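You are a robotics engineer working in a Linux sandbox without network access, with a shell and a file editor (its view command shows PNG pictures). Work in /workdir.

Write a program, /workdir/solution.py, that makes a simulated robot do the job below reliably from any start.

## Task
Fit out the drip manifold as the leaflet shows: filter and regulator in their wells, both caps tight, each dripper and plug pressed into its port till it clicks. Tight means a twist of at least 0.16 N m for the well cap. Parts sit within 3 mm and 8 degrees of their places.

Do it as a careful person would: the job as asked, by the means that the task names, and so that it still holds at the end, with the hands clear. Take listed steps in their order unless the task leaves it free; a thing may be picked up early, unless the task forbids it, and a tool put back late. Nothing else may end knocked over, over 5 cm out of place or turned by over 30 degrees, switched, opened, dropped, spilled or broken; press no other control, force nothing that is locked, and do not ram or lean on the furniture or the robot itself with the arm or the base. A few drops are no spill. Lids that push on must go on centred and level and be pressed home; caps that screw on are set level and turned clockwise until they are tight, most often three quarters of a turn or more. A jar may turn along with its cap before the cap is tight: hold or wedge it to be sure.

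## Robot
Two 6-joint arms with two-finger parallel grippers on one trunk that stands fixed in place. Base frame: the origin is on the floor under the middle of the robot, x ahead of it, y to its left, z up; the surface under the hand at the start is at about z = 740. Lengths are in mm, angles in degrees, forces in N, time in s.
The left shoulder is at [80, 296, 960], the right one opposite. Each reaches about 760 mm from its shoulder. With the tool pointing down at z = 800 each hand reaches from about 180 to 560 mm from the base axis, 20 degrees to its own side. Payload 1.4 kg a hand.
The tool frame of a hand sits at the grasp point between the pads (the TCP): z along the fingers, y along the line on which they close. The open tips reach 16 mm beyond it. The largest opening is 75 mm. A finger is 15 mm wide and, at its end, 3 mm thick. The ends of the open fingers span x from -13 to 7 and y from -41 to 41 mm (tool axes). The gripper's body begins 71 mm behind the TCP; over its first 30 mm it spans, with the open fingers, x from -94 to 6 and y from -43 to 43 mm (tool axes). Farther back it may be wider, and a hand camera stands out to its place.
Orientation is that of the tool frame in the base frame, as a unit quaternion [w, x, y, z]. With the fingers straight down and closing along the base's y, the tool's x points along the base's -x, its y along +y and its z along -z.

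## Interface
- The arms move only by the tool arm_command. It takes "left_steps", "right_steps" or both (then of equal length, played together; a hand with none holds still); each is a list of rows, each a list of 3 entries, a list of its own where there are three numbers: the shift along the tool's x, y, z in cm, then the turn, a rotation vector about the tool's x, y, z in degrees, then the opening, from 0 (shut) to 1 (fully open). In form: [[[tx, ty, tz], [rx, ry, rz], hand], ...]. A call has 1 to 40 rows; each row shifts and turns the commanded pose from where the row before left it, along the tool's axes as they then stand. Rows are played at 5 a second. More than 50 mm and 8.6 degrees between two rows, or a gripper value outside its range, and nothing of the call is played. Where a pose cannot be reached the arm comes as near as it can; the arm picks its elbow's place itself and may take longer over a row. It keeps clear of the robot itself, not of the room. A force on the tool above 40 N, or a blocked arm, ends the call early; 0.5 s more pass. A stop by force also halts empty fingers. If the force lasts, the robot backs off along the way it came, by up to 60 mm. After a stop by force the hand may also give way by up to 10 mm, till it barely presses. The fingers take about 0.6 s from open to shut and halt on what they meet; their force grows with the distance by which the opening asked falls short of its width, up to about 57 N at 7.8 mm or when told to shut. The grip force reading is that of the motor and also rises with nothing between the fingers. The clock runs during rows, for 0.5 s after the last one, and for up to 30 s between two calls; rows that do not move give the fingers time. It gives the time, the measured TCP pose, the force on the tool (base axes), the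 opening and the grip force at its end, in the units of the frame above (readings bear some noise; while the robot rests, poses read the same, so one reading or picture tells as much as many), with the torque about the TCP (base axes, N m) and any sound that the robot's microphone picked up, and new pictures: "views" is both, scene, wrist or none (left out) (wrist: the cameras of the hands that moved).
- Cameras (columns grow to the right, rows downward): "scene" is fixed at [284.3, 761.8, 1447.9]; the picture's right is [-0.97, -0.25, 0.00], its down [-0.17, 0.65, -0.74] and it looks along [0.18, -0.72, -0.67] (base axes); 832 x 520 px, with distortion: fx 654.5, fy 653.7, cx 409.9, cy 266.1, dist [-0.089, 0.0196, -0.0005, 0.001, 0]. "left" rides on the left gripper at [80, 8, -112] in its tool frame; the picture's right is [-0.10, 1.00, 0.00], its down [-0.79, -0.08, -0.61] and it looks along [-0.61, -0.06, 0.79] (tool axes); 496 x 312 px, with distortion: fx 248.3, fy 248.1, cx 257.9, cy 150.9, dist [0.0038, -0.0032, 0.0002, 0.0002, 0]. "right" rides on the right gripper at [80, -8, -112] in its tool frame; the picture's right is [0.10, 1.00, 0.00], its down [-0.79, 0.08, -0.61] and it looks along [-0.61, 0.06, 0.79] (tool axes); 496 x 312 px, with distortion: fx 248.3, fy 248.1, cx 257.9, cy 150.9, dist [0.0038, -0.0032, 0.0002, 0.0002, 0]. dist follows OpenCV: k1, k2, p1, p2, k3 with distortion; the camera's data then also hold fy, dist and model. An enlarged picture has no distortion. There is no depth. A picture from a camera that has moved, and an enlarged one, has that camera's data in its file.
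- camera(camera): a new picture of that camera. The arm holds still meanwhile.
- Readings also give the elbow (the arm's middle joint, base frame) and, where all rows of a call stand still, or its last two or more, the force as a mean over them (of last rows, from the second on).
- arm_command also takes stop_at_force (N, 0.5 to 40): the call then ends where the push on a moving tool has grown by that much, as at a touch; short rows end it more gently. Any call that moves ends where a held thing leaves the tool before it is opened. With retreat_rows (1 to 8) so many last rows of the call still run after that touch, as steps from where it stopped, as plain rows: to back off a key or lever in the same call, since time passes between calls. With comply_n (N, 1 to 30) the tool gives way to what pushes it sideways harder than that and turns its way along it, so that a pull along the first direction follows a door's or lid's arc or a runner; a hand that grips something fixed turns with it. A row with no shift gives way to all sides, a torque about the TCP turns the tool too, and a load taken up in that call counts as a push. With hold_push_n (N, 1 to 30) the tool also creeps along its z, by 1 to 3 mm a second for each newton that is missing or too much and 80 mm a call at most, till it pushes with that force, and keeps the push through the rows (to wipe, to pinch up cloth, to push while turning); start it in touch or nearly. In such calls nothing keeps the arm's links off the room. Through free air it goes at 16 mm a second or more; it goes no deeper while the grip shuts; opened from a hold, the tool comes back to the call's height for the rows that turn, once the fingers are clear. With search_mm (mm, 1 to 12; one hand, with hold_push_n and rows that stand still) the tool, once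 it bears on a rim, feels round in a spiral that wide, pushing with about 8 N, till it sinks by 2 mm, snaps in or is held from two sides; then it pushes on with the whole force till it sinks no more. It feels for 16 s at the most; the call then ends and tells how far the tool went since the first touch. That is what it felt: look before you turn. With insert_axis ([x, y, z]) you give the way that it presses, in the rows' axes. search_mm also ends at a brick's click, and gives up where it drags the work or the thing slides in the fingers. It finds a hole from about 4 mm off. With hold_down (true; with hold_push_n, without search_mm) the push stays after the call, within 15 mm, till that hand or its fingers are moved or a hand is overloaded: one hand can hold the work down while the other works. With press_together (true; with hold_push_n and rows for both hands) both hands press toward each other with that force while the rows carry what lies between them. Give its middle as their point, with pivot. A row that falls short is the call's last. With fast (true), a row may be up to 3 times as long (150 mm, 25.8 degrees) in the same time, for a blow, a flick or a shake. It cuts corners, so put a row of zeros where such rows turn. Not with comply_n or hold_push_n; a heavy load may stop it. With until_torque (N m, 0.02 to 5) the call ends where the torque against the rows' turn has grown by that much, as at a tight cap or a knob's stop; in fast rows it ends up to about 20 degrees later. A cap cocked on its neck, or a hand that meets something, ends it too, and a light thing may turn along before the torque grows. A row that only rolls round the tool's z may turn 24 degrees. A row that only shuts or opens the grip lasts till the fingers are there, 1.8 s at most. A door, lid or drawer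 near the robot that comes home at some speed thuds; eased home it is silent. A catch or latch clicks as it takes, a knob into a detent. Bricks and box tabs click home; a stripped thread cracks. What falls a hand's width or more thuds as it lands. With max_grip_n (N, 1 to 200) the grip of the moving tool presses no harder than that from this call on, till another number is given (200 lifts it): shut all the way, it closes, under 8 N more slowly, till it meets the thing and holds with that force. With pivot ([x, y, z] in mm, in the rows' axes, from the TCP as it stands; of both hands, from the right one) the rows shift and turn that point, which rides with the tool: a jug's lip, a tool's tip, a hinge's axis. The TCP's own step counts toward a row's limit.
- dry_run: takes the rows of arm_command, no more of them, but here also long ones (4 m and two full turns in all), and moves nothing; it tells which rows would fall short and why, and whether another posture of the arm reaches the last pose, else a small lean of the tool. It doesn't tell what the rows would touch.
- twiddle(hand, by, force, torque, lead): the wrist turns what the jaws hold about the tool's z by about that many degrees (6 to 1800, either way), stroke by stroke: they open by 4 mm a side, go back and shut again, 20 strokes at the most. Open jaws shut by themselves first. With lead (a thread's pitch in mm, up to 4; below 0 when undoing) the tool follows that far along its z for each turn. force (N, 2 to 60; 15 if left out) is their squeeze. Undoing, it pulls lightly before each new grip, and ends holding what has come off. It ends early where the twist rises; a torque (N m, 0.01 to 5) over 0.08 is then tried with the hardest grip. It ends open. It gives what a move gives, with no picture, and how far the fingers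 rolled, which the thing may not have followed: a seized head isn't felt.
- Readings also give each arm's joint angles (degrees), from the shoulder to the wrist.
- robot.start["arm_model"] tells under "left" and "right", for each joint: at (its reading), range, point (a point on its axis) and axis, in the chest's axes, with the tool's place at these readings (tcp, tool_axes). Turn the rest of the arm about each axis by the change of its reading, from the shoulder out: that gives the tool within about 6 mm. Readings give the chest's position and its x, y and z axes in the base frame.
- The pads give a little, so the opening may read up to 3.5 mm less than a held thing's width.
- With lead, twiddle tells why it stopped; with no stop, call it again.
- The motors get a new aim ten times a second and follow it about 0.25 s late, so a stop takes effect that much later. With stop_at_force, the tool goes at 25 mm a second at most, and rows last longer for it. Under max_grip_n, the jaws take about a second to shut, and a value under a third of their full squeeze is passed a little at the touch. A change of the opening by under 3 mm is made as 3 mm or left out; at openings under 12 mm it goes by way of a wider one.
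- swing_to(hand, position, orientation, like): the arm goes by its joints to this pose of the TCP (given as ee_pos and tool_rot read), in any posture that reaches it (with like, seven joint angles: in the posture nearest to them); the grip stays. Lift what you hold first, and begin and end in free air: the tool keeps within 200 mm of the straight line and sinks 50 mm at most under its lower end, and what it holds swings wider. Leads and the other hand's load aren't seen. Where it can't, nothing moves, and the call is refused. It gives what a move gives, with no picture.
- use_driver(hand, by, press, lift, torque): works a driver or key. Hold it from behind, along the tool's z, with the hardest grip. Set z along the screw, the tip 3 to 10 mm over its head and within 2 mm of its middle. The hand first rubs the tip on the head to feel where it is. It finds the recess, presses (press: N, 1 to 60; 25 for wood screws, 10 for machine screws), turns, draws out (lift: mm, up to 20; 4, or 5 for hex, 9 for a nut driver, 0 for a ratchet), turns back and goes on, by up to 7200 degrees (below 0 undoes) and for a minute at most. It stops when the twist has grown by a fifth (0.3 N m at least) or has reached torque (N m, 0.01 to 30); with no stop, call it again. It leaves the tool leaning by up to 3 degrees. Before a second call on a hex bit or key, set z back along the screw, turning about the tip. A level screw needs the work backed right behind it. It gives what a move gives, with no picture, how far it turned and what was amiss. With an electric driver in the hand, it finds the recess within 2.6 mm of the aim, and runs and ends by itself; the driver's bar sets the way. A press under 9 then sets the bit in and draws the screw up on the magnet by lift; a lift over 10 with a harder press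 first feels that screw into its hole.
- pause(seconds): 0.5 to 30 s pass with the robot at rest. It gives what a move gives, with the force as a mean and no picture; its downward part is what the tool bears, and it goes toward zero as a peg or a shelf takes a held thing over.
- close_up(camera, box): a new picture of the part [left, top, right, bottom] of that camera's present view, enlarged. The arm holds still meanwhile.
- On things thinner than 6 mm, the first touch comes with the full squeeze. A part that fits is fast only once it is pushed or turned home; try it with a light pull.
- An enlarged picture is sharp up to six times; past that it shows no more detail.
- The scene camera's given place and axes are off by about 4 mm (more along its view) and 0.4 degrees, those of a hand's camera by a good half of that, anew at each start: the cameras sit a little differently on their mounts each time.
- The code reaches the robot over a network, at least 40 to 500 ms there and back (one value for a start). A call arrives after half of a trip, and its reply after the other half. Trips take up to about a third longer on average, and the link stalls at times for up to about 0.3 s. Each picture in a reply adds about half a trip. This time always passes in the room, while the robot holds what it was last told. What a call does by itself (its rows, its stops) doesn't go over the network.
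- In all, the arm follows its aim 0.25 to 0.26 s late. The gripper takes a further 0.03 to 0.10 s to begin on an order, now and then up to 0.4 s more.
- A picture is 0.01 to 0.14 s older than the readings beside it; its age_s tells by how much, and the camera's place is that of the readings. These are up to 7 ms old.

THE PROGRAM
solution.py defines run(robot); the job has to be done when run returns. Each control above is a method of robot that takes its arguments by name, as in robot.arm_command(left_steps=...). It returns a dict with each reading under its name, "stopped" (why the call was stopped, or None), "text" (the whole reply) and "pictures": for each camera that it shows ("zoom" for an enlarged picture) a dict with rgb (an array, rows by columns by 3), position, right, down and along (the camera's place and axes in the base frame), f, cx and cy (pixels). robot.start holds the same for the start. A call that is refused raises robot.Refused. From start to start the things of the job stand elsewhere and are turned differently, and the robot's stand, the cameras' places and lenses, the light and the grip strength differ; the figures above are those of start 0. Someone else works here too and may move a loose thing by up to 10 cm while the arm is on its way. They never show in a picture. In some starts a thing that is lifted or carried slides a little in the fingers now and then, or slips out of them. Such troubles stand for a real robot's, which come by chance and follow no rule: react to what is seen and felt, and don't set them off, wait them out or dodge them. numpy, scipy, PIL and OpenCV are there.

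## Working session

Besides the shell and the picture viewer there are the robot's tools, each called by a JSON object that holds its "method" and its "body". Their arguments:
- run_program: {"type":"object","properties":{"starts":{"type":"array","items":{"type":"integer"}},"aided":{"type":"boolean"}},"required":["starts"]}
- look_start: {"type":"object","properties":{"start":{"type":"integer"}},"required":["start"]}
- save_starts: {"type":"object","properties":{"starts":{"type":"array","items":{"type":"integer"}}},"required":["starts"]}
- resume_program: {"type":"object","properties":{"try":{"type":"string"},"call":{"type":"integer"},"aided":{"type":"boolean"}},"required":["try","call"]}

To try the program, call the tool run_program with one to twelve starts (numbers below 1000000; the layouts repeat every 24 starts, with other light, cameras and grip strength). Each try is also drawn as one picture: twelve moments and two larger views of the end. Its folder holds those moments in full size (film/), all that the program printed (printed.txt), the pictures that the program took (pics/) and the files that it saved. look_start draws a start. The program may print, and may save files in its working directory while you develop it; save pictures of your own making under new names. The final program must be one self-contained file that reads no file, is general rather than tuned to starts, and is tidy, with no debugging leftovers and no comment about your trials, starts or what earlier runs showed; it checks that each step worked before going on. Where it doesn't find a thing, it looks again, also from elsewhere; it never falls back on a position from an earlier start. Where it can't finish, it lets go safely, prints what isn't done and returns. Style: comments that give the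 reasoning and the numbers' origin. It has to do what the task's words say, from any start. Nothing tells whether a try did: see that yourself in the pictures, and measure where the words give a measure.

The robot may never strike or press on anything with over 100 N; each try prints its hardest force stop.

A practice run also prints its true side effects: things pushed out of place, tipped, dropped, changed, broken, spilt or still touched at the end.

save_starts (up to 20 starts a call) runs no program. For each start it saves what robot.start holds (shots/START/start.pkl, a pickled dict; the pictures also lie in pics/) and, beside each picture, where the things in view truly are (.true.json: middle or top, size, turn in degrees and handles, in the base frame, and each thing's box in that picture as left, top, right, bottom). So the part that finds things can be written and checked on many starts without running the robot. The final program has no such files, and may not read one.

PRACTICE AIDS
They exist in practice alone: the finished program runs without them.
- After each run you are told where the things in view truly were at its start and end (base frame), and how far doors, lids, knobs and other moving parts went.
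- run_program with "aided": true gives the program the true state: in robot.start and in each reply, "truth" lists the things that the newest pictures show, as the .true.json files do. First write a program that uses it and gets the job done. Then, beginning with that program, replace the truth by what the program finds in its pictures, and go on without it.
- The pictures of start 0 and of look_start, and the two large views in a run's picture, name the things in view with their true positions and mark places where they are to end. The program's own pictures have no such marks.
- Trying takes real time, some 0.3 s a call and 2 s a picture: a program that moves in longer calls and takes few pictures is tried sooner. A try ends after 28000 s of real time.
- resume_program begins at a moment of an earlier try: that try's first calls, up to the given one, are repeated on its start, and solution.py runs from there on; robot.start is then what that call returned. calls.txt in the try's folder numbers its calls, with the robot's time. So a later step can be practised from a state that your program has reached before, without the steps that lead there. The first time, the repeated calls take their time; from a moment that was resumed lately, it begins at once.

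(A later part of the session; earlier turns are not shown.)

```bash
cd /workdir && cat src/45_finding.py src/50_kinematics.py src/55_arm.py src/60_workplace.py
```

```text
def on_level(view, pixels, level):
    """Where the rays through some pixels meet a level."""
    rays = view.rays(pixels)
    return view.eye + rays * (level - view.eye[2]) / np.minimum(rays[:, 2:], -1e-3)


def even_out(view, known):
    """Lamps of different colour, glare and shadows tint the bench as much as white plastic differs
    from it. So divide the picture by the colour that the bare bench has within 70 mm."""
    pixels = view.grid(view.size[0] // 60)[0]
    points, colours = on_level(view, pixels, BENCH_Z), view.rgb[pixels[:, 1], pixels[:, 0]]
    bare = (abs(colour_features(colours)) < (0.7, 0.025, 0.04)).all(1) & view.shows(points) & ~known.hides(view.eye, points)
    nodes = (np.mgrid[:5, :8][::-1].reshape(2, -1).T + 0.5) * view.size / (8, 5)
    around = [colours[bare & (norm(points - node) < 70)] for node in on_level(view, nodes, BENCH_Z)]
    tint = [np.median(np.vstack([each, np.ones((8, 3))]), axis=0) for each in around]
    view.rgb /= cv2.resize(np.float32(tint).reshape(5, 8, 3), tuple(view.size))
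    return view


def patches(view, paint, level, known=Body()):
    """The patches of a paint that no known thing accounts for, as points on a level,
    each with the area (mm2) that it shows to the camera."""
    mask = (view.chances[..., paint] > 0.5).astype(np.uint8)
    pixels = np.argwhere(mask)[:, ::-1]
    points = on_level(view, pixels, level)
    mask[pixels[:, 1], pixels[:, 0]] = view.shows(points) & np.isinf(known.hit(view.eye, view.rays(pixels))[0])
    count, labels, stats, _ = cv2.connectedComponentsWithStats(cv2.morphologyEx(mask, cv2.MORPH_OPEN, np.ones((4, 4))))
    labels = labels[pixels[:, 1], pixels[:, 0]]
    found = [points[labels == i] for i in range(1, count) if stats[i, cv2.CC_STAT_AREA] > 8]
    return sorted(((patch, (view.scale(patch) ** -2.0).sum()) for patch in found), key=lambda pair: -pair[1])


def match_part(view, kind, places, others, within):
    """Slide each of some poses of a part over the picture to where its colours fit best.
    Gives (score, pose, ray to its middle there), best first. A perfect fit scores 1, a bare bench 0."""
    middle = apply(places[0], kind.middle)
    stride = max(1, int(view.scale(middle) * 0.9))
    half = int((0.5 * np.hypot(kind.height, 2 * kind.radius) + 4) * view.scale(middle) / stride)
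    window = stride * np.mgrid[-half:half + 1, -half:half + 1][::-1].reshape(2, -1).T
    pixels, shape = view.grid(stride)
    depth, behind = (others + view.cover.moved(view.place)).hit(view.eye, view.rays(pixels))
    open_to_view = (depth > norm(middle - view.eye) - kind.radius / 2).reshape(shape)
    # A colour that a known thing would show there anyway tells nothing.
    votes = {paint: ((2 * view.chances[::stride, ::stride, paint] - 1) * open_to_view
                     * (ALIKE[behind] != ALIKE[paint]).reshape(shape)).astype(np.float32)
             for paint in set(kind.solid.paint)}
    matches, too_far = [], (norm(pixels - view.project(middle)) > within * view.scale(middle)).reshape(shape)
    for place in places:
        paints = kind.at(place).hit(view.eye, view.rays(view.project(apply(place, kind.middle)) + window))[1]
        paints = paints.reshape(2 * half + 1, -1)
        around = (cv2.dilate((paints >= 0).astype(np.uint8), np.ones((7, 7))) > 0) & (paints < 0)
        score = -cv2.filter2D(np.maximum(votes[kind.paint], 0), -1, around.astype(np.float32))
        for paint, vote in votes.items():
            score += cv2.filter2D(vote, -1, (paints == paint).astype(np.float32), borderType=cv2.BORDER_CONSTANT)
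        score[too_far] = -1e6
        matches.append((score.max(), (paints >= 0).sum(), place, view.rays(pixels[[score.argmax()]])[0]))
    matches.sort(key=lambda match: -match[0])
    return [(0.5 + 0.5 * score / matches[0][1], place, ray) for score, _, place, ray in matches]


def fit_resting_part(view, kind, near, others):
    """The pose of a part that rests near a point, on the bench or on one of the other things,
    with the quality of the fit."""
    places = [kind.resting(np.r_[near[:2], BENCH_Z], yaw, tilt)
              for tilt in kind.tilts for yaw in (range(0, 360, 15) if tilt % 180 else [0])]
    tried, fits = [], [(0, None, 0.0)]
    for score, place, ray in match_part(view, kind, places, others, 0.7 * kind.height):
        if len(tried) == 4 or score < 0.3:
            break
        if any(angle(place[:3, 2], axis) < 25 for axis in tried):
            continue
        tried.append(place[:3, 2])
        old = apply(place, kind.middle)
        for level in (0, BOARD_TOP, BLOCK_TOP, BODY_TOP):
            middle = view.eye + ray * (old[2] + level - view.eye[2]) / min(ray[2], -1e-3)
            if level and abs(middle[2] - others.hit(middle, -UP[None])[0][0] - BENCH_Z - level) > 2:
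                continue
            start = pose(middle - old) @ place
            motion, quality = fit_edges([view], kind.at(start), Freedom(middle, (4, 4, 0.7), (0.3, 0.3, 8)), others, gap=1)
            usual = abs(angle(place[:3, 2], UP) - kind.tilts[0]) < 1 and not level
            fits.append((score + quality + 0.25 * usual, motion @ start, quality))
    return max(fits, key=lambda fit: fit[0])[1:]


# --------------------------------------------------------------------------------------
# The robot's build, from its arm model and from pictures. The six joints are counted as:
# yaw (anticlockwise from ahead), shoulder, elbow, wrist pitch, wrist swing (0 in the arm's
# plane) and roll.
# --------------------------------------------------------------------------------------

OUTWARD = {"left": 1, "right": -1}
LINKS = np.array([(0, 0, 0), (20, 0, 0), (0, 0, 264), (-60, 0, 245), (0, 0, 74), (0, 0, 0)], float)
AXES = np.array([(0, 0, 1), (0, 1, 0), (0, 1, 0), (0, 1, 0), (-1, 0, 0), (0, 0, 1)], float)
WRIST_TO_TOOL = np.array([44.0, 0.0, 166.3])
# A few degrees inside the joints' ranges. The elbow stays 14 degrees short of straight,
# where the force readings would go wild, and the arm stays ahead of the shoulders.
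LOWEST, HIGHEST = np.array([(-100, -70, 28, -85, -85, -116), (100, 110, 168, 87, 85, 116)], float)


def shoulder(side):
    return np.array([60.0, 300.0 * OUTWARD[side], 960.0])


def forward(side, joints):
    """The poses of the six links and of the tool."""
    frames = [pose(shoulder(side))]
    for link, axis, turn in zip(LINKS, AXES, joints):
        frames.append(frames[-1] @ pose(link, rot(*(axis * turn))))
    return np.array(frames[1:] + [frames[-1] @ pose(WRIST_TO_TOOL)])


def inverse(side, tools):
    """The joint angles for one tool pose or many, elbow up; NaN where it is out of reach."""
    x, y, z, position = np.moveaxis(tools[..., :3, :], -1, 0)
    wrist = position - tools[..., :3, :3] @ WRIST_TO_TOOL - shoulder(side)
    ahead = unit(wrist * [1, 1, 0])
    pitch = np.arctan2(-(z * ahead).sum(-1), -z[..., 2])
    swing = np.arcsin(np.clip((z * np.cross(UP, ahead)).sum(-1), -1, 1))
    unrolled = np.sin(pitch)[..., None] * UP - np.cos(pitch)[..., None] * ahead
    roll = np.arctan2(-(y * unrolled).sum(-1), (x * unrolled).sum(-1))
    _, offset, upper, fore, last, _ = norm(LINKS)
    out, up = norm(wrist[..., :2]) - offset + last * np.sin(pitch), wrist[..., 2] + last * np.cos(pitch)
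    span = np.hypot(out, up)
    with np.errstate(invalid="ignore"):
        lean = np.arctan2(out, up) - np.arccos((upper ** 2 + span ** 2 - fore ** 2) / (2 * upper * span))
        bend = np.arccos((span ** 2 - upper ** 2 - fore ** 2) / (2 * upper * fore))
    elbow = bend - np.arctan2(LINKS[3, 0], LINKS[3, 2])
    return np.degrees(np.stack([np.arctan2(wrist[..., 1], wrist[..., 0]), lean, elbow,
                                np.pi + pitch - lean - elbow, swing, roll], -1))


def jacobian(side, joints):
    """The tool's shift (mm) and turn (degrees) for one degree of each joint."""
    frames = forward(side, joints)
    axes = np.einsum("nij,nj->ni", frames[:6, :3, :3], AXES)
    return np.c_[np.radians(np.cross(axes, frames[6, :3, 3] - frames[:6, :3, 3])), axes].T


# Cross-sections of a finger: z, then x from and to on its pad, then x and height of its back.
FINGER = np.array([(14, -4.6, 5.9, 7.0, 2.4), (0, -16.8, 6, 4.9, 6.1), (-30, -35.7, 3.3, 8.3, 12.2),
                   (-48, -52.5, 5.3, 6.1, 22.6), (-71, -62, 6, 6, 25)])


def finger_corners(width):
    """By finger, section and corner, in the tool frame."""
    one = np.array([[(low, 0, z), (high, 0, z), (back, thick, z), (low, 0.7 * thick, z)]
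                    for z, low, high, back, thick in FINGER]) + (0, width / 2, 0)
    return np.array([one, one * [1, -1, 1]])


def fingers(width, pieces=4):
    return Body([Hull(finger[i:i + 2].reshape(-1, 3), SIDE) for finger in finger_corners(width) for i in range(pieces)])


GRIPPER_RAIL = Body([Slab((-94, -66, -100), (8, 66, -62), SIDE)])
STAND = Body([Slab((-100, -455, 800), (165, 455, 896), DARK)])


# A finger's outline from the side: z, the x of its slanting edge (the other is at 7) and its thickness.
FINGER_OUTLINE = [(15, -3.5, 3), (10, -8, 4), (5, -12.5, 5), (0, -17, 6), (-7, -23, 8), (-15, -30, 10),
                  (-23, -37.5, 12), (-32, -46, 15), (-41, -56, 19), (-49, -72, 22), (-55, -92, 24), (-65, -92, 24)]


@lru_cache
def hand_balls(side):
    """Balls in the tool frame that cover the shut hand, as x, y, z, radius and the share of the opening
    by which they move along y. They include the room that each piece needs, which grows from the
    fingertips back because the wrist's angle is unsure."""
    moving = [(x, sign * y, z, (15 - z) / 25, sign / 2) for z, edge, thick in FINGER_OUTLINE
              for x in np.linspace(edge, 7, 2 - int(edge / 12)) for y in (0, thick) for sign in (1, -1)]
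    rail = [(x, y, -80, 15, 0) for x in np.linspace(-83, -3, 6) for y in np.linspace(-33, 33, 5)]
    motor = [(-80, 0, -100, 20, 0)] + [(-43, 0, z, 38, 0) for z in (-115, -140, -166)]
    camera = [(x, 8 * OUTWARD[side], -120, radius, 0) for x, radius in ((15, 13), (40, 13), (62, 13), (86, 21))]
    return np.array(moving + rail + motor + camera)


def arm_balls(side, tools, joints, hand, widths):
    """The middles and radii of balls that cover the arm beyond its elbow, for each of some poses."""
    yaw, lean, pitch = np.radians([joints[:, 0], joints[:, 1], joints[:, 1:4].sum(1)])[..., None]
    ahead = np.c_[np.cos(yaw), np.sin(yaw), 0 * yaw]
    wrist = tools[:, :3, 3] - tools[:, :3, :3] @ WRIST_TO_TOOL
    elbow = shoulder(side) + LINKS[1, 0] * ahead + LINKS[2, 2] * (np.sin(lean) * ahead + np.cos(lean) * UP)
    knuckle = wrist - LINKS[4, 2] * (np.sin(pitch) * ahead + np.cos(pitch) * UP)
    motor = wrist + 68 * (np.sin(pitch) * UP - np.cos(pitch) * ahead)
    links = np.stack([motor] + [elbow + share * (knuckle - elbow) for share in np.linspace(0, 1, 5)], 1)
    local = hand[:, :3] + widths[:, None, None] * hand[:, 4:] * [0, 1, 0]
    middles = local @ tools[:, :3, :3].transpose(0, 2, 1) + tools[:, None, :3, 3]
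    return np.concatenate([middles, links], 1), np.r_[hand[:, 3], np.full(6, 55)]


# --------------------------------------------------------------------------------------
# An arm. Its joints are springs with dry friction, and their readings are a little off.
# --------------------------------------------------------------------------------------

class Setback(Exception):
    """A step didn't work out; it may when it is tried afresh."""


STIFFNESS = np.radians([80, 80, 80, 10, 10, 10])        # N m a degree, from pressing on the bench
FRICTION = np.array([0.4, 1.3, 1.2, 0.95, 0.95, 0.9])   # degrees by which a joint trails its command
PLAY = np.array([0.2, 0.1, 0.1, 0.1, 0.1, 0.1])         # degrees by which a link trails its reading
MASSES = np.array([0.0, 0.65, 1.15, 0.7, 0.6, 0.4, 0.3])    # kg, lumped at the joints and the tool
SAG = np.array([0.0, 0.07, 0.07, 0.2, 0.0, 0.0])        # degrees that a link bends for each N m of weight
LEAST_STEP = np.array([0.15, 0.2, 0.3, 0.6, 0.4, 0.3])  # degrees that a joint jumps when it comes unstuck
JOINT_SETS = np.indices((2,) * 6).reshape(6, -1).T[1:]
MISS_WEIGHTS = np.array([1, 1, 0.3, 0.25, 0.25, 0.1])   # of mm along and degrees about x, y, z


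class Arm:
    """Joint angles and poses are the true ones unless they are called read or aimed."""

    def __init__(self, robot, side):
        self.robot, self.side = robot, side
        self.base, self.offsets, self.sag, self.slack = np.eye(4), np.zeros(6), SAG, np.zeros(6)
        self.local = np.eye(4)                          # a correction that holds near the present posture
        self.lags = np.array([-FRICTION, FRICTION])     # aim minus reading, going down and going up
        self.rising, self.push, self.clicks, self.stopped = np.ones(6, int), 0.0, 0, False
        self._take(robot.start)
        self.aim, self.opening = forward(side, self.read)[6], self.width
        self.mount = inv(self.aim) @ camera_pose(robot.start["pictures"][side])
        self.bench_colour = np.ones(3)
        self.held = self.grip = None                    # a part, and its pose in the tool frame

    def _take(self, reply):
        self.reply, self.width = reply, reply[self.side + "_width"]
        self.clicks += bool(re.search("heard:.*(snap|click)", reply.get("text", "")))
        yaw, lean, _, elbow, pitch, swing, roll = reply[self.side + "_joint angles"]
        sign = OUTWARD[self.side]
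        read = np.array([-sign * yaw, lean, elbow, pitch, sign * (swing - 90), -sign * roll])
        # The angles come in tenths of a degree; the position reading is finer and sharpens them.
        slopes = jacobian(self.side, read)[:3]
        miss = reply[self.side + "_ee_pos"] - forward(self.side, read)[6, :3, 3]
        self.read = read + slopes.T @ np.linalg.solve(slopes @ slopes.T + 8 * np.eye(3), miss)

    def misreading(self, joints):
        """True angles minus read ones: a fixed offset, and the links' bending under their weight."""
        frames = forward(self.side, joints)
        levers = frames[None, :, :3, 3] - frames[:6, None, :3, 3]
        moments = np.cross(np.einsum("jk,jkx->jx", np.triu(np.tile(MASSES, (6, 1))), levers), -9.81e-3 * UP)
        return self.offsets + self.sag * np.einsum("ni,nij,nj->n", moments, frames[:6, :3, :3], AXES)

    @property
    def joints(self):
        return self.read + self.misreading(self.read) - self.slack

    @property
    def tool(self):
        return self.tool_at(self.joints)

    def tool_at(self, joints):
        return self.local @ self.base @ forward(self.side, joints)[6]

    def solve(self, tools):
        """The joint angles for tool poses, and the degrees they have to spare (below 0: none)."""
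        joints = inverse(self.side, inv(self.local @ self.base) @ tools)
        read = joints - self.offsets
        return joints, np.nan_to_num(np.minimum(read - LOWEST, HIGHEST - read).min(-1), nan=-90.0)

    def _rows_to(self, aim):
        """Rows from the present aim to a new one, each within 50 mm and 8.6 degrees."""
        start, whole = self.aim, inv(self.aim) @ aim
        count = int(max(norm(whole[:3, 3]) / 48, norm(rotvec(whole)) / 8.4)) + 1
        rows = []
        for i in range(count):
            goal = blend(start, aim, (i + 1) / count)
            step, self.aim = inv(self.aim) @ goal, goal
            rows.append([(step[:3, 3] / 10).tolist(), rotvec(step).tolist(), float(np.clip(self.opening / 75, 0, 1))])
        return rows

    def reset_aim(self):
        """Rows only shift the aim, so after a stop it is no longer known. In free air, set it outright."""
        self.aim = forward(self.side, self.read + self.lags.mean(0))[6]
        self._take(self.robot.swing_to(
            hand=self.side, position=self.aim[:3, 3].tolist(), like=list(self.reply[self.side + "_joint angles"]),
            orientation=np.roll(Rotation.from_matrix(self.aim[:3, :3]).as_quat(), 1).tolist()))

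    def back_off(self):
        """After a stop, go straight up till the hand is in free air."""
        start = self.tool[2, 3]
        for _ in range(4):
            if self.tool[2, 3] < start + 25:
                with suppress(Setback):
                    self._play(self._rows_to(raised(self.aim, 25)))
        self.stopped = False
        with suppress(self.robot.Refused):
            self.reset_aim()

    def _play(self, rows, **options):
        for first in range(0, len(rows), 40):
            self._take(self.robot.arm_command(**{self.side + "_steps": rows[first:first + 40]}, **options))
            if self.reply["stopped"] or "out of reach" in self.reply["text"]:
                reason = self.reply["stopped"] or "out of reach"
                self.aim, self.push, self.stopped = forward(self.side, self.read)[6], 0.0, True
                raise Setback(f"the {self.side} arm stopped: {reason}")

    def follow(self, path, push=0.0, touching=False, **options):
        """Go through joint angles, one a row, each joint aimed ahead by what it trails.
        With a push (N, downward) the springs are wound up to give that force by the end."""
        before, last, rows = self.read, self.joints, []
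        pushes = np.linspace(self.push, push, len(path) + 1)
        for i, joints in enumerate(path):
            moves = abs(joints - last) > 0.04
            rising = np.where(moves, joints > last, self.rising)
            turns_back, self.rising = (rising != self.rising).any(), rising
            if turns_back and i == 0:
                rows += self._rows_to(self._aim_for(last, pushes[0]))
            last = np.where(moves, joints, last)
            rows += self._rows_to(self._aim_for(last, pushes[i + 1]))
        self.push = push
        try:
            self._play(rows + self._rows_to(self.aim), **options)
        finally:
            self.slack = np.clip(self.slack + self.read - before, -PLAY, PLAY)
        if not (push or touching):
            self._learn_lags(before)

    def _aim_for(self, joints, push):
        torques = -push * np.degrees(jacobian(self.side, joints)[2]) / 1000
        ahead = self.lags[self.rising, range(6)] + PLAY * (2 * self.rising - 1) + torques * (1 / STIFFNESS + self.sag)
        return forward(self.side, joints - self.misreading(joints) + ahead)[6]

    def _learn_lags(self, before):
        """In free air, what a joint now trails is its lag in the direction that it went."""
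        this, other, sign = (self.rising, range(6)), (1 - self.rising, range(6)), 2 * self.rising - 1
        lags = inverse(self.side, self.aim) - self.read
        self.lags[this] = np.where(np.isnan(lags), self.lags[this], lags)
        if abs(self.read - before).max() > 20:
            # After a long way the change is one of weight, and holds for the other direction too.
            self.lags[other] = self.lags[this] - 2 * FRICTION * sign
        else:
            # A lag far from what friction explains comes from an unforeseen touch.
            self.lags[this] = self.lags[other] + sign * np.clip(self.lags[1] - self.lags[0], 0.6 * FRICTION, 3.6 * FRICTION)

    def straight(self, goal, step=20.0):
        """The joint angles along the straight way to a pose, at most `step` mm or half as many degrees apart."""
        start = self.tool
        whole = inv(start) @ goal
        count = int(max(norm(whole[:3, 3]), 2.5 * norm(rotvec(whole))) / step) + 1
        path = self.solve(np.array([blend(start, goal, (i + 1) / count) for i in range(count)]))[0]
        if np.isnan(path).any():
            raise Setback(f"the {self.side} arm can't reach there")
        return path

    def move(self, goal, step=20.0, **options):
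        self.follow(self.straight(goal, step), **options)

    def settle(self, goal, within, point=(0, 0, 0)):
        """Correct till a point of the tool is that near to its place, above all sideways. Each joint that
        moves adds its own jerk, so each time only those joints move that promise the least miss."""
        for _ in range(10):
            lever = self.tool[:3, :3] @ point
            miss = np.r_[apply(goal, point) - apply(self.tool, point), rotvec(goal @ inv(self.tool))] * MISS_WEIGHTS
            if norm(miss) < within:
                return
            shifts, turns = np.split(jacobian(self.side, self.joints).T, 2, axis=1)
            slopes = JOINT_SETS[:, :, None] * np.c_[shifts + np.cross(np.radians(turns), lever), turns] * MISS_WEIGHTS
            steps = np.linalg.solve(slopes @ slopes.transpose(0, 2, 1) + 0.003 * np.eye(6), slopes @ miss[:, None])[..., 0]
            steps = np.sign(steps) * np.maximum(abs(steps), LEAST_STEP)
            left = norm(miss - np.einsum("nj,njk->nk", steps, slopes)) ** 2 + norm(0.4 * LEAST_STEP * norm(slopes)) ** 2
            self.follow([self.joints + steps[left.argmin()]])

    def set_fingers(self, width, force=200):
        self.opening = width
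        self._play(self._rows_to(self.aim) * 2, max_grip_n=force)

    def look(self, points=None):
        """A sharp picture of the hand camera's whole view, or of the part round some points."""
        picture = close_up(self.robot, self.side, self.tool @ self.mount, points)
        return View(picture, self.tool @ self.mount, self.bench_colour, self.cover(self.width))

    def cover(self, width):
        """What of the hand is in its camera's view, in the camera's frame."""
        return (fingers(width) + GRIPPER_RAIL).moved(inv(self.mount))


def close_up(robot, camera, place, points):
    lens = robot.start["pictures"][camera]
    size = np.array(lens["rgb"].shape[1::-1])
    low, span = np.zeros(2), size
    if points is not None:
        local = apply(inv(place), points)
        pixels = (lens["cx"], lens["cy"]) + lens["f"] * local[:, :2] / np.maximum(local[:, 2:], 1.0)
        pixels = np.clip(pixels, 0, size)
        span = size * np.clip((np.ptp(pixels, axis=0) / size).max(), 1 / 5, 1)
        low = np.clip((pixels.min(0) + pixels.max(0) - span) / 2, 0, size - span)
    return robot.close_up(camera=camera, box=[int(edge) for edge in np.r_[low, low + span]])["pictures"]["zoom"]


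# --------------------------------------------------------------------------------------
# The workplace: what is where, and how an arm gets about in it.
# --------------------------------------------------------------------------------------

class Part:
    def __init__(self, kind, place):
        self.kind, self.place = kind, place

    @property
    def middle(self):
        return apply(self.place, self.kind.middle)


class Workplace:
    def __init__(self, robot):
        self.robot, self.arms = robot, [Arm(robot, side) for side in OUTWARD]
        self.manifold = self.block = self.leaflet = None
        self.parts = []

    def things(self, but=()):
        """All that is known to stand on the bench."""
        body = STAND
        for solids, place in ((MANIFOLD, self.manifold), (PIPE, self.manifold), (DRIPPER_BLOCK, self.block),
                              (LEAFLET, self.leaflet)):
            if place is not None and solids not in but:
                body += Body(solids, place)
        held = [arm.held for arm in self.arms]
        return sum((part.kind.at(part.place) for part in self.parts if part not in [*but, *held]), body)

    def room(self, arm, tools, width, but=(), up_to=25.0):
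        """The gap between the arm and all else at each of some tool poses; -99 where it can't reach."""
        joints, spare = arm.solve(tools)
        hand, widths, gaps = hand_balls(arm.side), np.ones(len(tools)) * width, np.full(len(tools), -99.0)
        if arm.held is not None and arm.held not in but:
            kind = arm.held.kind
            hand = np.vstack([hand] + [(*apply(arm.grip, z * UP), kind.radius + 2, 0) for z in (4, kind.height - 4)])
        middles, radii = arm_balls(arm.side, tools[spare >= 0], joints[spare >= 0], hand, widths[spare >= 0])
        # Heights are known better than places, so a gap to the bench counts threefold.
        free = radii + np.minimum(3 * (middles[..., 2] - radii - BENCH_Z), up_to)
        free = self.things(but).distance(middles.reshape(-1, 3), free.ravel()).reshape(free.shape)
        gaps[spare >= 0] = (free - radii).min(1)
        return gaps

    def travel(self, arm, goal):
        """Take an arm to some joint angles, over an arch as high as the things on the way call for."""
        for other in self.arms:
            if other is not arm and abs(other.read - parked(other)).max() > 15 and not np.array_equal(goal, parked(arm)):
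                self.travel(other, parked(other))
        start, arm.local = arm.joints, np.eye(4)
        if np.isnan(goal).any():
            raise Setback(f"the {arm.side} arm can't reach there")
        if abs(goal - start).max() < 2.5 and np.array_equal(goal, parked(arm)):
            return
        for arch in (0, 8, 16, 28, 42):
            count = int(max(abs(goal - start).max(), 2 * arch) / 5) + 2
            share = (1 - np.cos(np.linspace(0, np.pi, count + 1)))[:, None] / 2
            path = start + share * (goal - start) - arch * np.sqrt(abs(np.sin(np.pi * share))) * np.eye(6)[1]
            path[1:-1] = np.clip(path[1:-1], LOWEST + arm.offsets + 0.1, HIGHEST + arm.offsets - 0.1)
            tools = np.array([arm.tool_at(joints) for joints in path])
            gaps = self.room(arm, tools, arm.width)
            # Near its ends the way can't be clearer than the ends are.
            ends = np.maximum(gaps[[0, -1]], 0) - 1.5 + 0.15 * norm(tools[:, None, :3, 3] - tools[[0, -1], :3, 3])
            if (gaps >= np.minimum(ends.min(1), 24))[1:-1].all():
                return arm.follow(path[1:])
        raise Setback(f"the {arm.side} arm finds no clear way")

    def viewpoints(self, arm, target, distance, steep=False):
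        """Joint angles from which the hand's camera sees a point just beyond the fingertips, nearest first."""
        sight = unit(np.array([-0.42, 0.0, 0.9]))
        tools = np.array([pose(target, pointing(yaw, lean)) @ pose(-arm.mount[:3, 3] - distance * sight)
                          for yaw in range(-150, 151, 15) for lean in range(-30, 41, 10)])
        tools = tools[(self.room(arm, tools, 75) > 20) & (arm.solve(tools)[1] > 4)]
        joints = arm.solve(tools)[0]
        slant = np.degrees(np.arccos(-tools[:, 2, :3] @ sight))
        return list(joints[np.argsort(abs(joints - arm.joints).max(1) + 5 * steep * slant)])


def parked(arm):
    """Folded out to the side, clear of the other arm and of the scene camera's view."""
    return np.array([85.0 * OUTWARD[arm.side], -5, 105, 70, 0, 0])
```

```bash
cd /workdir && cat src/65_eyes.py src/70_plan.py
```

```text
# --------------------------------------------------------------------------------------
# Looking: finding the things, and finding out by how much the arms' readings are off.
# --------------------------------------------------------------------------------------

KINDS = [FILTER, REGULATOR, CAP, RED_DRIPPER, GREEN_DRIPPER, BLUE_DRIPPER, PLUG]
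WORK_ZONE = np.array([370, 580])    # half the size of the bench that is searched, in the manifold's frame
GOOD_FIT = 0.5      # share of a model's edges that a picture must bear out to find a thing
FAIR_FIT = 0.3      # the same, to confirm a thing where it is expected


class Eyes:
    def __init__(self, place):
        self.place, self.robot = place, place.robot
        self.scene_pose, self.bench_colour = camera_pose(self.robot.start["pictures"]["scene"]), np.ones(3)
        self.last_seen = None       # where a part went missing

    def scene(self, points=None):
        return View(close_up(self.robot, "scene", self.scene_pose, points), self.scene_pose, self.bench_colour)

    def colour_of_bench(self, views):
        colours = []
        for view in views:
            pixels = view.grid(6)[0]
            points = on_level(view, pixels, BENCH_Z)
            bare = ((abs(points[:, :2] - (450, 0)) < (230, 480)).all(1) & view.shows(points)
                    & ~self.place.things().hides(view.eye, points))
            colours.append(view.rgb[pixels[bare, 1], pixels[bare, 0]])
        return np.median(np.vstack(colours), axis=0)

    def find_manifold(self, view, look):
        """The board's colour gives its middle and its length; the whole model, on an enlarged picture,
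        tells which end is which. Gives the motion that would put that picture's camera right."""
        found = [patch for patch, _ in patches(view, BOARD, BENCH_Z + BOARD_TOP) if norm(patch[0, :2]) < 900]
        for first in found[:3]:
            points = np.vstack([patch for patch in found if norm(patch.mean(0) - first.mean(0)) < 200])
            middle = np.r_[cv2.minAreaRect(points[:, :2].astype(np.float32))[0], BENCH_Z]
            yaw = heading(np.linalg.svd(points - points.mean(0), full_matrices=False)[2][0])
            guesses, fits = [pose(middle, rot(z=yaw + turn)) for turn in (90, -90)], []
            near = look(apply(guesses[0], cube(30 * UP, np.array([100, 215, 35]))))
            for guess in guesses:
                for shift, turn in (((30, 30, 0.1), (0.01, 0.01, 8)), (6, (0.1, 0.1, 2))):
                    freedom = Freedom(guess[:3, 3], shift, turn)
                    guess = fit_colours(near, Body(MANIFOLD + PIPE, guess), freedom) @ guess
                motion, quality = fit_edges([near], Body(MANIFOLD, guess), Freedom(middle, 8, (1, 1, 2)),
                                            Body(PIPE, guess), reach=5, gap=2.5)
                fits.append((quality, motion @ guess))
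            quality, seen = max(fits, key=lambda fit: fit[0])
            if quality > GOOD_FIT:
                # The manifold lies flat on the bench, so whatever else the fit says is the camera's error.
                self.place.manifold = pose((*seen[:2, 3], BENCH_Z), rot(z=heading(seen[:, 0])))
                return self.place.manifold @ inv(seen)

    def in_reach(self, point):
        """Whether a point is on the stretch of bench round the manifold that the arms can get at."""
        return (abs(apply(inv(self.place.manifold), point)[:2]) < WORK_ZONE).all()

    def find_leaflet(self, view):
        """It stands somewhere behind the manifold. The wall is as pale as it is, so its pictures lead the search."""
        guess, others = self.place.manifold @ pose((225, 0, 0)), self.place.things(but=[LEAFLET])
        for shift in ((40, 90, 0.1), (15, 20, 0.1)):
            freedom = Freedom(guess[:3, 3], shift, (0.01, 0.01, 4))
            guess = fit_colours(view, Body(LEAFLET + LEAFLET_PICTURES, guess), freedom, others) @ guess
        self.place.leaflet = fit_edges([view], Body(LEAFLET, guess), freedom, others, reach=15, gap=5)[0] @ guess

    def find_block(self, view):
        others = self.place.things(but=[DRIPPER_BLOCK])
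        for patch, area in patches(view, BLOCK, BENCH_Z + 14, others):
            if area > 4000 and self.in_reach(patch.mean(0)):
                middle, size, turn = cv2.minAreaRect(patch[:, :2].astype(np.float32))
                guess = pose((*middle, BENCH_Z), rot(z=turn + 90 * (size[0] < size[1])))
                freedom = Freedom(guess[:3, 3], (8, 8, 0.1), (0.01, 0.01, 4))
                start = fit_colours(view, Body(DRIPPER_BLOCK, guess), freedom, others)
                motion, quality = fit_edges([view], Body(DRIPPER_BLOCK, guess), freedom, others, 4, 3, start)
                if quality > GOOD_FIT or self.place.block is None:
                    self.place.block = motion @ guess

    def sight_manifold(self, view, freedom, others, rough=False):
        """Put a picture's camera where the manifold in it says that it is. Tells whether that worked."""
        body = Body(MANIFOLD, self.place.manifold)
        start = fit_colours(view, body + Body(PIPE, self.place.manifold), freedom) if rough else np.eye(4)
        motion, quality = fit_edges([view], body, freedom, others, 3, 2.5, start)
        if quality > GOOD_FIT:
            view.place = inv(motion) @ view.place
        return quality > GOOD_FIT

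    def sight_from_postures(self, arm):
        """Look at the manifold from postures that differ as much as can be, each with another opening.
        The fingers' outlines tell how the camera sits on the hand."""
        place = self.place
        targets = apply(place.manifold, [(0, -60, BODY_TOP), (0, 40, BODY_TOP)])
        choice = np.array([joints for target in targets for joints in place.viewpoints(arm, target, 290)])
        taken, views, states = [choice[abs(choice - arm.joints).max(1).argmin()]], [], []
        for _ in range(5):
            taken.append(choice[norm(choice[:, None] - taken).min(1).argmax()])
        for joints, width in zip(sorted(taken, key=lambda joints: joints[5]), (15, 75, 30, 60, 15, 75)):
            arm.opening = width
            place.travel(arm, joints)
            views.append(arm.look())
            states.append((arm.read - arm.slack, arm.tool, arm.width))
        arm.bench_colour = self.colour_of_bench(views)
        for view in views:
            view.rgb /= arm.bench_colour
        arm.mount = fit_mount(views, [width for _, _, width in states], arm.mount)
        sightings = []
        for view, (read, tool, width) in zip(views, states):
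            view.place, view.cover = tool @ arm.mount, arm.cover(width)
            if self.sight_manifold(view, Freedom(tool[:3, 3], 10, 3), place.things(but=[MANIFOLD]), rough=True):
                sightings.append((read, view.place @ inv(arm.mount)))
        calibrate(arm, sightings)

    def missing(self):
        return [kind for kind in KINDS if sum(part.kind is kind for part in self.place.parts) < kind.count]

    def spot_parts(self, look, points=None):
        """Add the missing parts that a camera sees. Each patch of a part's colour and about its size
        is checked in an enlarged picture. Gives the spots that stay in doubt."""
        place, doubts = self.place, []
        view = even_out(look(points), place.things())
        for paint in {kind.paint for kind in self.missing()}:
            for patch, area in patches(view, paint, BENCH_Z + 12, place.things()):
                spot = patch.mean(0)
                likely = [kind for kind in self.missing() if kind.paint == paint and 0.5 < area / kind.radius ** 2 < 14]
                if not likely or not self.in_reach(spot) or place.things().hides(view.eye, spot[None])[0]:
                    continue
                near = even_out(look(cube(spot, max(kind.height for kind in likely))), place.things())
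                found, quality, kind = max(((*fit_resting_part(near, kind, spot, place.things()), kind) for kind in likely),
                                           key=lambda fit: fit[1])
                if quality > GOOD_FIT:
                    place.parts.append(Part(kind, found))
                else:
                    doubts.append(spot)
        return doubts

    def survey(self):
        """Look over the bench with the scene camera, a quarter at a time."""
        doubts = []
        for arm in self.place.arms:
            self.place.travel(arm, parked(arm))
        for corner in cube(0, np.r_[WORK_ZONE, 0])[::2]:
            if self.missing():
                quarter = cube(0.45 * corner + 25 * UP, 0.55 * abs(corner) + 25 * UP)
                doubts += self.spot_parts(self.scene, apply(self.place.manifold, quarter))
        return doubts

    def face(self, target, distance, arms=None):
        """Bring a hand's camera to look down on a point. Gives the arm, or None if none can."""
        for arm in sorted(arms or self.place.arms, key=lambda arm: norm(target - shoulder(arm.side))):
            for joints in self.place.viewpoints(arm, target, distance, steep=True)[:1]:
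                arm.opening = 75
                self.place.travel(arm, joints)
                return arm

    def sweep(self, doubts):
        """Seek what is still missing with the hands' cameras: first where it may have been seen, then all over."""
        spots = [(x, y, 10) for y in (-200, 0, 200, -400, 400) for x in (0, 170, -200)]
        for spot in doubts[:4] + list(apply(self.place.manifold, spots)):
            arm = self.missing() and self.face(spot, 300)
            if arm:
                self.spot_parts(arm.look)

    def seek(self):
        """Look for what is missing: where it was last seen, then over the whole bench."""
        arm = self.last_seen is not None and self.face(np.r_[self.last_seen[:2], BENCH_Z], 280)
        doubts, self.last_seen = self.spot_parts(arm.look) if arm else [], None
        if self.missing():
            self.sweep(doubts + self.survey())

    def correct_near(self, arm, point):
        """Take out what is left of an arm's error by a look at the manifold round a point. Gives the picture."""
        view = arm.look(cube(point, np.array([55, 55, 25])))
        before = view.place
        if arm.held is not None:
            view.cover += arm.held.kind.at(inv(arm.mount) @ arm.grip)
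        if self.sight_manifold(view, Freedom(point, 2.5, 0.4), self.place.things(but=[MANIFOLD])):
            arm.local = view.place @ inv(before) @ arm.local
        return view

    def look_again(self, arm, part):
        """Bring a loose part's pose up to date. Gives the motion from the old pose to the new."""
        view = even_out(arm.look(cube(part.middle, part.kind.height / 2 + 16)), self.place.things())
        found, quality = fit_resting_part(view, part.kind, part.middle, self.place.things([part]))
        if quality < FAIR_FIT:
            self.lose(part, "isn't where it was")
        motion = (pose(apply(found, part.kind.middle) - part.middle)
                  @ about(part.middle, align(part.place[:3, 2], found[:3, 2])))
        part.place = motion @ part.place
        return motion

    def lose(self, part, how):
        self.place.parts.remove(part)
        self.last_seen = part.middle
        raise Setback(f"a {part.kind.name} {how}")

    def check_hold(self, arm):
        """See whether a part is still in the fingers, and how. It can slide and turn only along their pads."""
        part, kind = arm.held, arm.held.kind
        if arm.width < 2:
            part.place, arm.held = arm.tool @ arm.grip, None
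            self.lose(part, "isn't in the fingers")
        middle = apply(arm.grip, kind.middle)
        view = arm.look(cube(apply(arm.tool, middle), kind.height / 2 + 10))
        view.place, others = arm.mount, self.place.things().moved(inv(arm.tool))

        def refined(grip):
            freedom = Freedom(apply(grip, kind.middle), (3, 0.7, 3), (1.5, 6, 1.5))
            motion, quality = fit_edges([view], kind.at(grip), freedom, others, reach=3, gap=0.7)
            return quality, motion @ grip

        fits = [refined(arm.grip)]
        if fits[0][0] < GOOD_FIT:
            turned = [about(middle, rot(y=turn)) @ arm.grip for turn in range(-50, 51, 10)]
            fits += [refined(pose(view.eye + ray * norm(middle - view.eye) - middle) @ grip)
                     for _, grip, ray in match_part(view, kind, turned, others, 15)[:3]]
        quality, arm.grip = max(fits, key=lambda fit: fit[0])
        return quality > FAIR_FIT

    def get_bearings(self):
        place = self.place
        for arm in place.arms:
            arm.reset_aim()
            place.travel(arm, parked(arm))
        view = self.scene(cube(np.array([480, -50, BENCH_Z]), np.array([200, 480, 0])))
        self.bench_colour = self.colour_of_bench([view])
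        view.rgb /= self.bench_colour
        error = self.find_manifold(view, self.scene)
        if error is None:
            raise Setback("the manifold is nowhere to be seen")
        self.scene_pose = error @ self.scene_pose
        self.find_leaflet(self.scene(apply(place.manifold, cube(np.array([300, 0, 130]), np.array([150, 380, 130])))))
        self.find_block(self.scene(apply(place.manifold, cube(np.array([0, -280, 0]), np.array([220, 180, 0])))))
        doubts = self.survey()
        for arm in place.arms[::-1]:
            self.sight_from_postures(arm)
        self.sweep(doubts)


def calibrate(arm, sightings):
    """Find the errors of the arm's base, joints and camera with which its readings give the poses that were seen.
    The spreads are the errors to be expected; the fingers have already fixed the camera's shift."""
    base, mount = Freedom(shoulder(arm.side), 15, 0.6), Freedom(np.zeros(3), 0.6, 0.3)

    def misfit(unknowns):
        at_base, offsets, sag, at_camera = unknowns.reshape(4, 6)
        arm.base, arm.offsets, arm.sag = base.motion(at_base), offsets * (0.5, 1, 1, 3, 2, 3.5), SAG * (1 + 0.5 * sag)
        misses = [inv(seen) @ arm.tool_at(read + arm.misreading(read)) @ mount.motion(at_camera) for read, seen in sightings]
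        # The play in the joints leaves about 0.6 mm and 0.2 degrees unexplained; a miss far beyond that counts less.
        misses = np.ravel([(miss[:3, 3] / 0.6, rotvec(miss) / 0.2) for miss in misses])
        return np.r_[misses / (1 + (misses / 4) ** 2) ** 0.25, unknowns]

    best = least_squares(misfit, np.zeros(24)).x
    misfit(best)
    arm.mount = mount.motion(best[18:]) @ arm.mount


def fit_mount(views, widths, mount):
    """The camera's pose in the tool frame. To fit one motion to pictures of different openings,
    each picture gets its own pair of fingers."""
    for view in views:
        view.place, view.cover = mount, GRIPPER_RAIL.moved(inv(mount))
    motion = fit_edges(views, [fingers(width, 3) for width in widths], Freedom(np.zeros(3), 3, 0.05), reach=4, gap=1)[0]
    return inv(motion) @ mount


# --------------------------------------------------------------------------------------
# Planning. A part that lies on its side has to turn by a right angle on its way, so the hand
# takes it leaning one way and sets it leaning the other. Each choice has a merit: 1 where
# there is room and reach to spare, 0 where there is none.
# --------------------------------------------------------------------------------------

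Grip = namedtuple("Grip", "merit pose width lean skew")     # the pose is the part's, in the tool frame
Hold = namedtuple("Hold", "merit arm grip tool opening")    # a hand at a part that rests somewhere
Plan = namedtuple("Plan", "merit part take goal")
NO_HOLD, NO_PLAN = Hold(0.0, None, None, None, None), Plan(0.0, None, None, None)

PAD_POINTS = {(-1.5, 0, 6): 1.0, (0, 0, 8.5): 0.95, (2, 0, 10.5): 0.8}      # with their merits
SPINS = np.array([pose(rotation=rot(z=spin)) for spin in np.arange(0, 360, 7.5)])
HOVER = 40.0    # mm above a part from where the hand looks at it and goes straight down


@lru_cache
def grips(kind):
    """Square across its axis, to fit it; or askew, by two of its rims, which only serves to shift it."""
    pinches = [(1.0, neck * UP, 2 * kind.radius, 0) for neck in kind.necks]
    outline = np.array([(0, side * r, z) for r, z in zip(kind.solid.r, kind.solid.z) for side in (1, -1)])
    for skew in (-75, -60, -45, -30, -15, 15, 30, 45, 60, 75):
        turned = outline @ rot(x=skew).T
        ends = [turned[:, 1].argmin(), turned[:, 1].argmax()]
        _, width, stagger = np.ptp(turned[ends], axis=0)
        # Rims that lie far from opposite each other let the part twist out.
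        if stagger < 13 and width < 50:
            pinches.append((0.6 * (1 - stagger / 25), outline[ends].mean(0), width, skew))
    return [Grip(merit * pad_merit, pose(pad, pointing(0, lean).T @ rot(x=skew)) @ pose(-middle), width, lean, skew)
            for merit, middle, width, skew in pinches for pad, pad_merit in PAD_POINTS.items() for lean in range(-180, 180, 5)]


def merit_of(amount, ample):
    """Rises steeply from none, and still a little beyond what is ample."""
    share = np.maximum(amount, 0) / ample
    return 0.9 * np.minimum(share, 1) + 0.1 * share / (share + 1)


def ranked(choices):
    return sorted((choice for choice in choices if choice.merit > 0), key=lambda choice: -choice.merit)


def best_hold(place, arm, part, where, choice, gaps=(22, 14, 8), least=0.0):
    """The best way for a hand to be at a part with one of some grips, its fingers open by one of the gaps.
    The part is round, so the hand may be anywhere round its axis."""
    tools = (where @ SPINS @ np.linalg.inv([grip.pose for grip in choice])[:, None]).reshape(-1, 4, 4)
    merits, widths = np.repeat([(grip.merit, grip.width) for grip in choice], len(SPINS), axis=0).T
    # On a slanting line the fingers would push a part into the bench or lift it off it.
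    merits *= (1 - 1.5 * tools[:, 2, 1] ** 2) * (tools[:, 2, 2] < -0.3)
    left = np.flatnonzero(merits > least)
    joints, spare = arm.solve(tools[left])
    merits[left] *= merit_of(spare + 3, 12) * merit_of(np.nan_to_num(joints[:, 2]), 55) * (spare >= 0)
    left, best, count = left[np.argsort(-merits[left])], NO_HOLD, 8
    # Working out the room takes time, so it is done for the most promising first, till none left can win.
    while len(left) and merits[left[0]] > least:
        batch, left, count = left[:count], left[count:], min(2 * count, 200)
        for gap in gaps:
            bonus = merit_of(gap, gaps[0]) ** 0.5
            hopeful, room = batch, np.full(len(batch), 12.0)
            for height in (0, HOVER / 2, HOVER, None):
                total = merits[hopeful] * bonus * merit_of(room, 6)
                hopeful, room, total = (each[total > least] for each in (hopeful, room, total))
                if len(hopeful) and height is not None:
                    room = np.minimum(room, place.room(arm, raised(tools[hopeful], height), widths[hopeful] + gap, [part], 12))
            if len(hopeful):
                i, least = hopeful[total.argmax()], 1.02 * total.max()
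                best = Hold(total.max(), arm, choice[i // len(SPINS)], tools[i], widths[i] + gap)
    return best


def hold_to_set(place, arm, part, goal, grip, least=0.0):
    """A part is let go a little above its goal, and by a small opening."""
    return best_hold(place, arm, part, raised(goal, 3), [grip._replace(merit=1)], (10,), least)


def grips_at_seat(place, part, seat):
    """For each arm, the grips with which it can set a part into a seat, and how well."""
    return {arm: ranked(grip._replace(merit=grip.merit * hold_to_set(place, arm, part, seat, grip).merit)
                        for grip in grips(part.kind) if abs(grip.lean) <= 65 and not grip.skew)
            for arm in place.arms}


def best_take(place, part, where, choices):
    """The best hold of either arm, each with its own choice of grips."""
    best = NO_HOLD
    for arm, choice in choices.items():
        if choice:
            best = (ranked([best, best_hold(place, arm, part, where, choice, least=best.merit)]) + [best])[0]
    return best


def free_places(place, part):
    """Poses in which a part could rest on the bare bench, at the roomiest spots within easy reach."""
    spots = np.array([(x, y, BENCH_Z) for x in range(280, 561, 20) for y in range(-440, 441, 20)])
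    room, chosen = place.things([part]).distance(spots + 10 * UP, 70.0) - 0.05 * norm(spots[:, :2] - (400, 0)), []
    while len(chosen) < 10 and room.max() > 20:
        chosen.append(spots[room.argmax()])
        room[norm(spots - chosen[-1]) < 110] = 0
    return [part.kind.resting(spot, yaw, tilt) for spot in chosen for tilt in part.kind.tilts if tilt in (0, 90)
            for yaw in (range(0, 360, 30) if tilt else [0])]


def plan_shifting(place, part, for_seat):
    """The best way to move a part to a place where one of the grips for its seat can take it.
    The search passes over whatever can't beat the best so far by a tenth."""
    takes = ranked(best_hold(place, arm, part, part.place, [grip for grip in grips(part.kind) if grip.lean // 30 == group])
                   for arm in place.arms for group in range(-6, 6))
    onward = ranked(Plan(best_take(place, part, goal, for_seat).merit, part, None, goal) for goal in free_places(place, part))
    best = NO_PLAN
    for plan in onward:
        for take in takes:
            bound = take.merit * plan.merit
            if bound > 1.1 * best.merit:
                merit = bound * hold_to_set(place, take.arm, part, plan.goal, take.grip, best.merit / bound).merit
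                if merit > best.merit:
                    best = Plan(merit, part, take, plan.goal)
    return best
```

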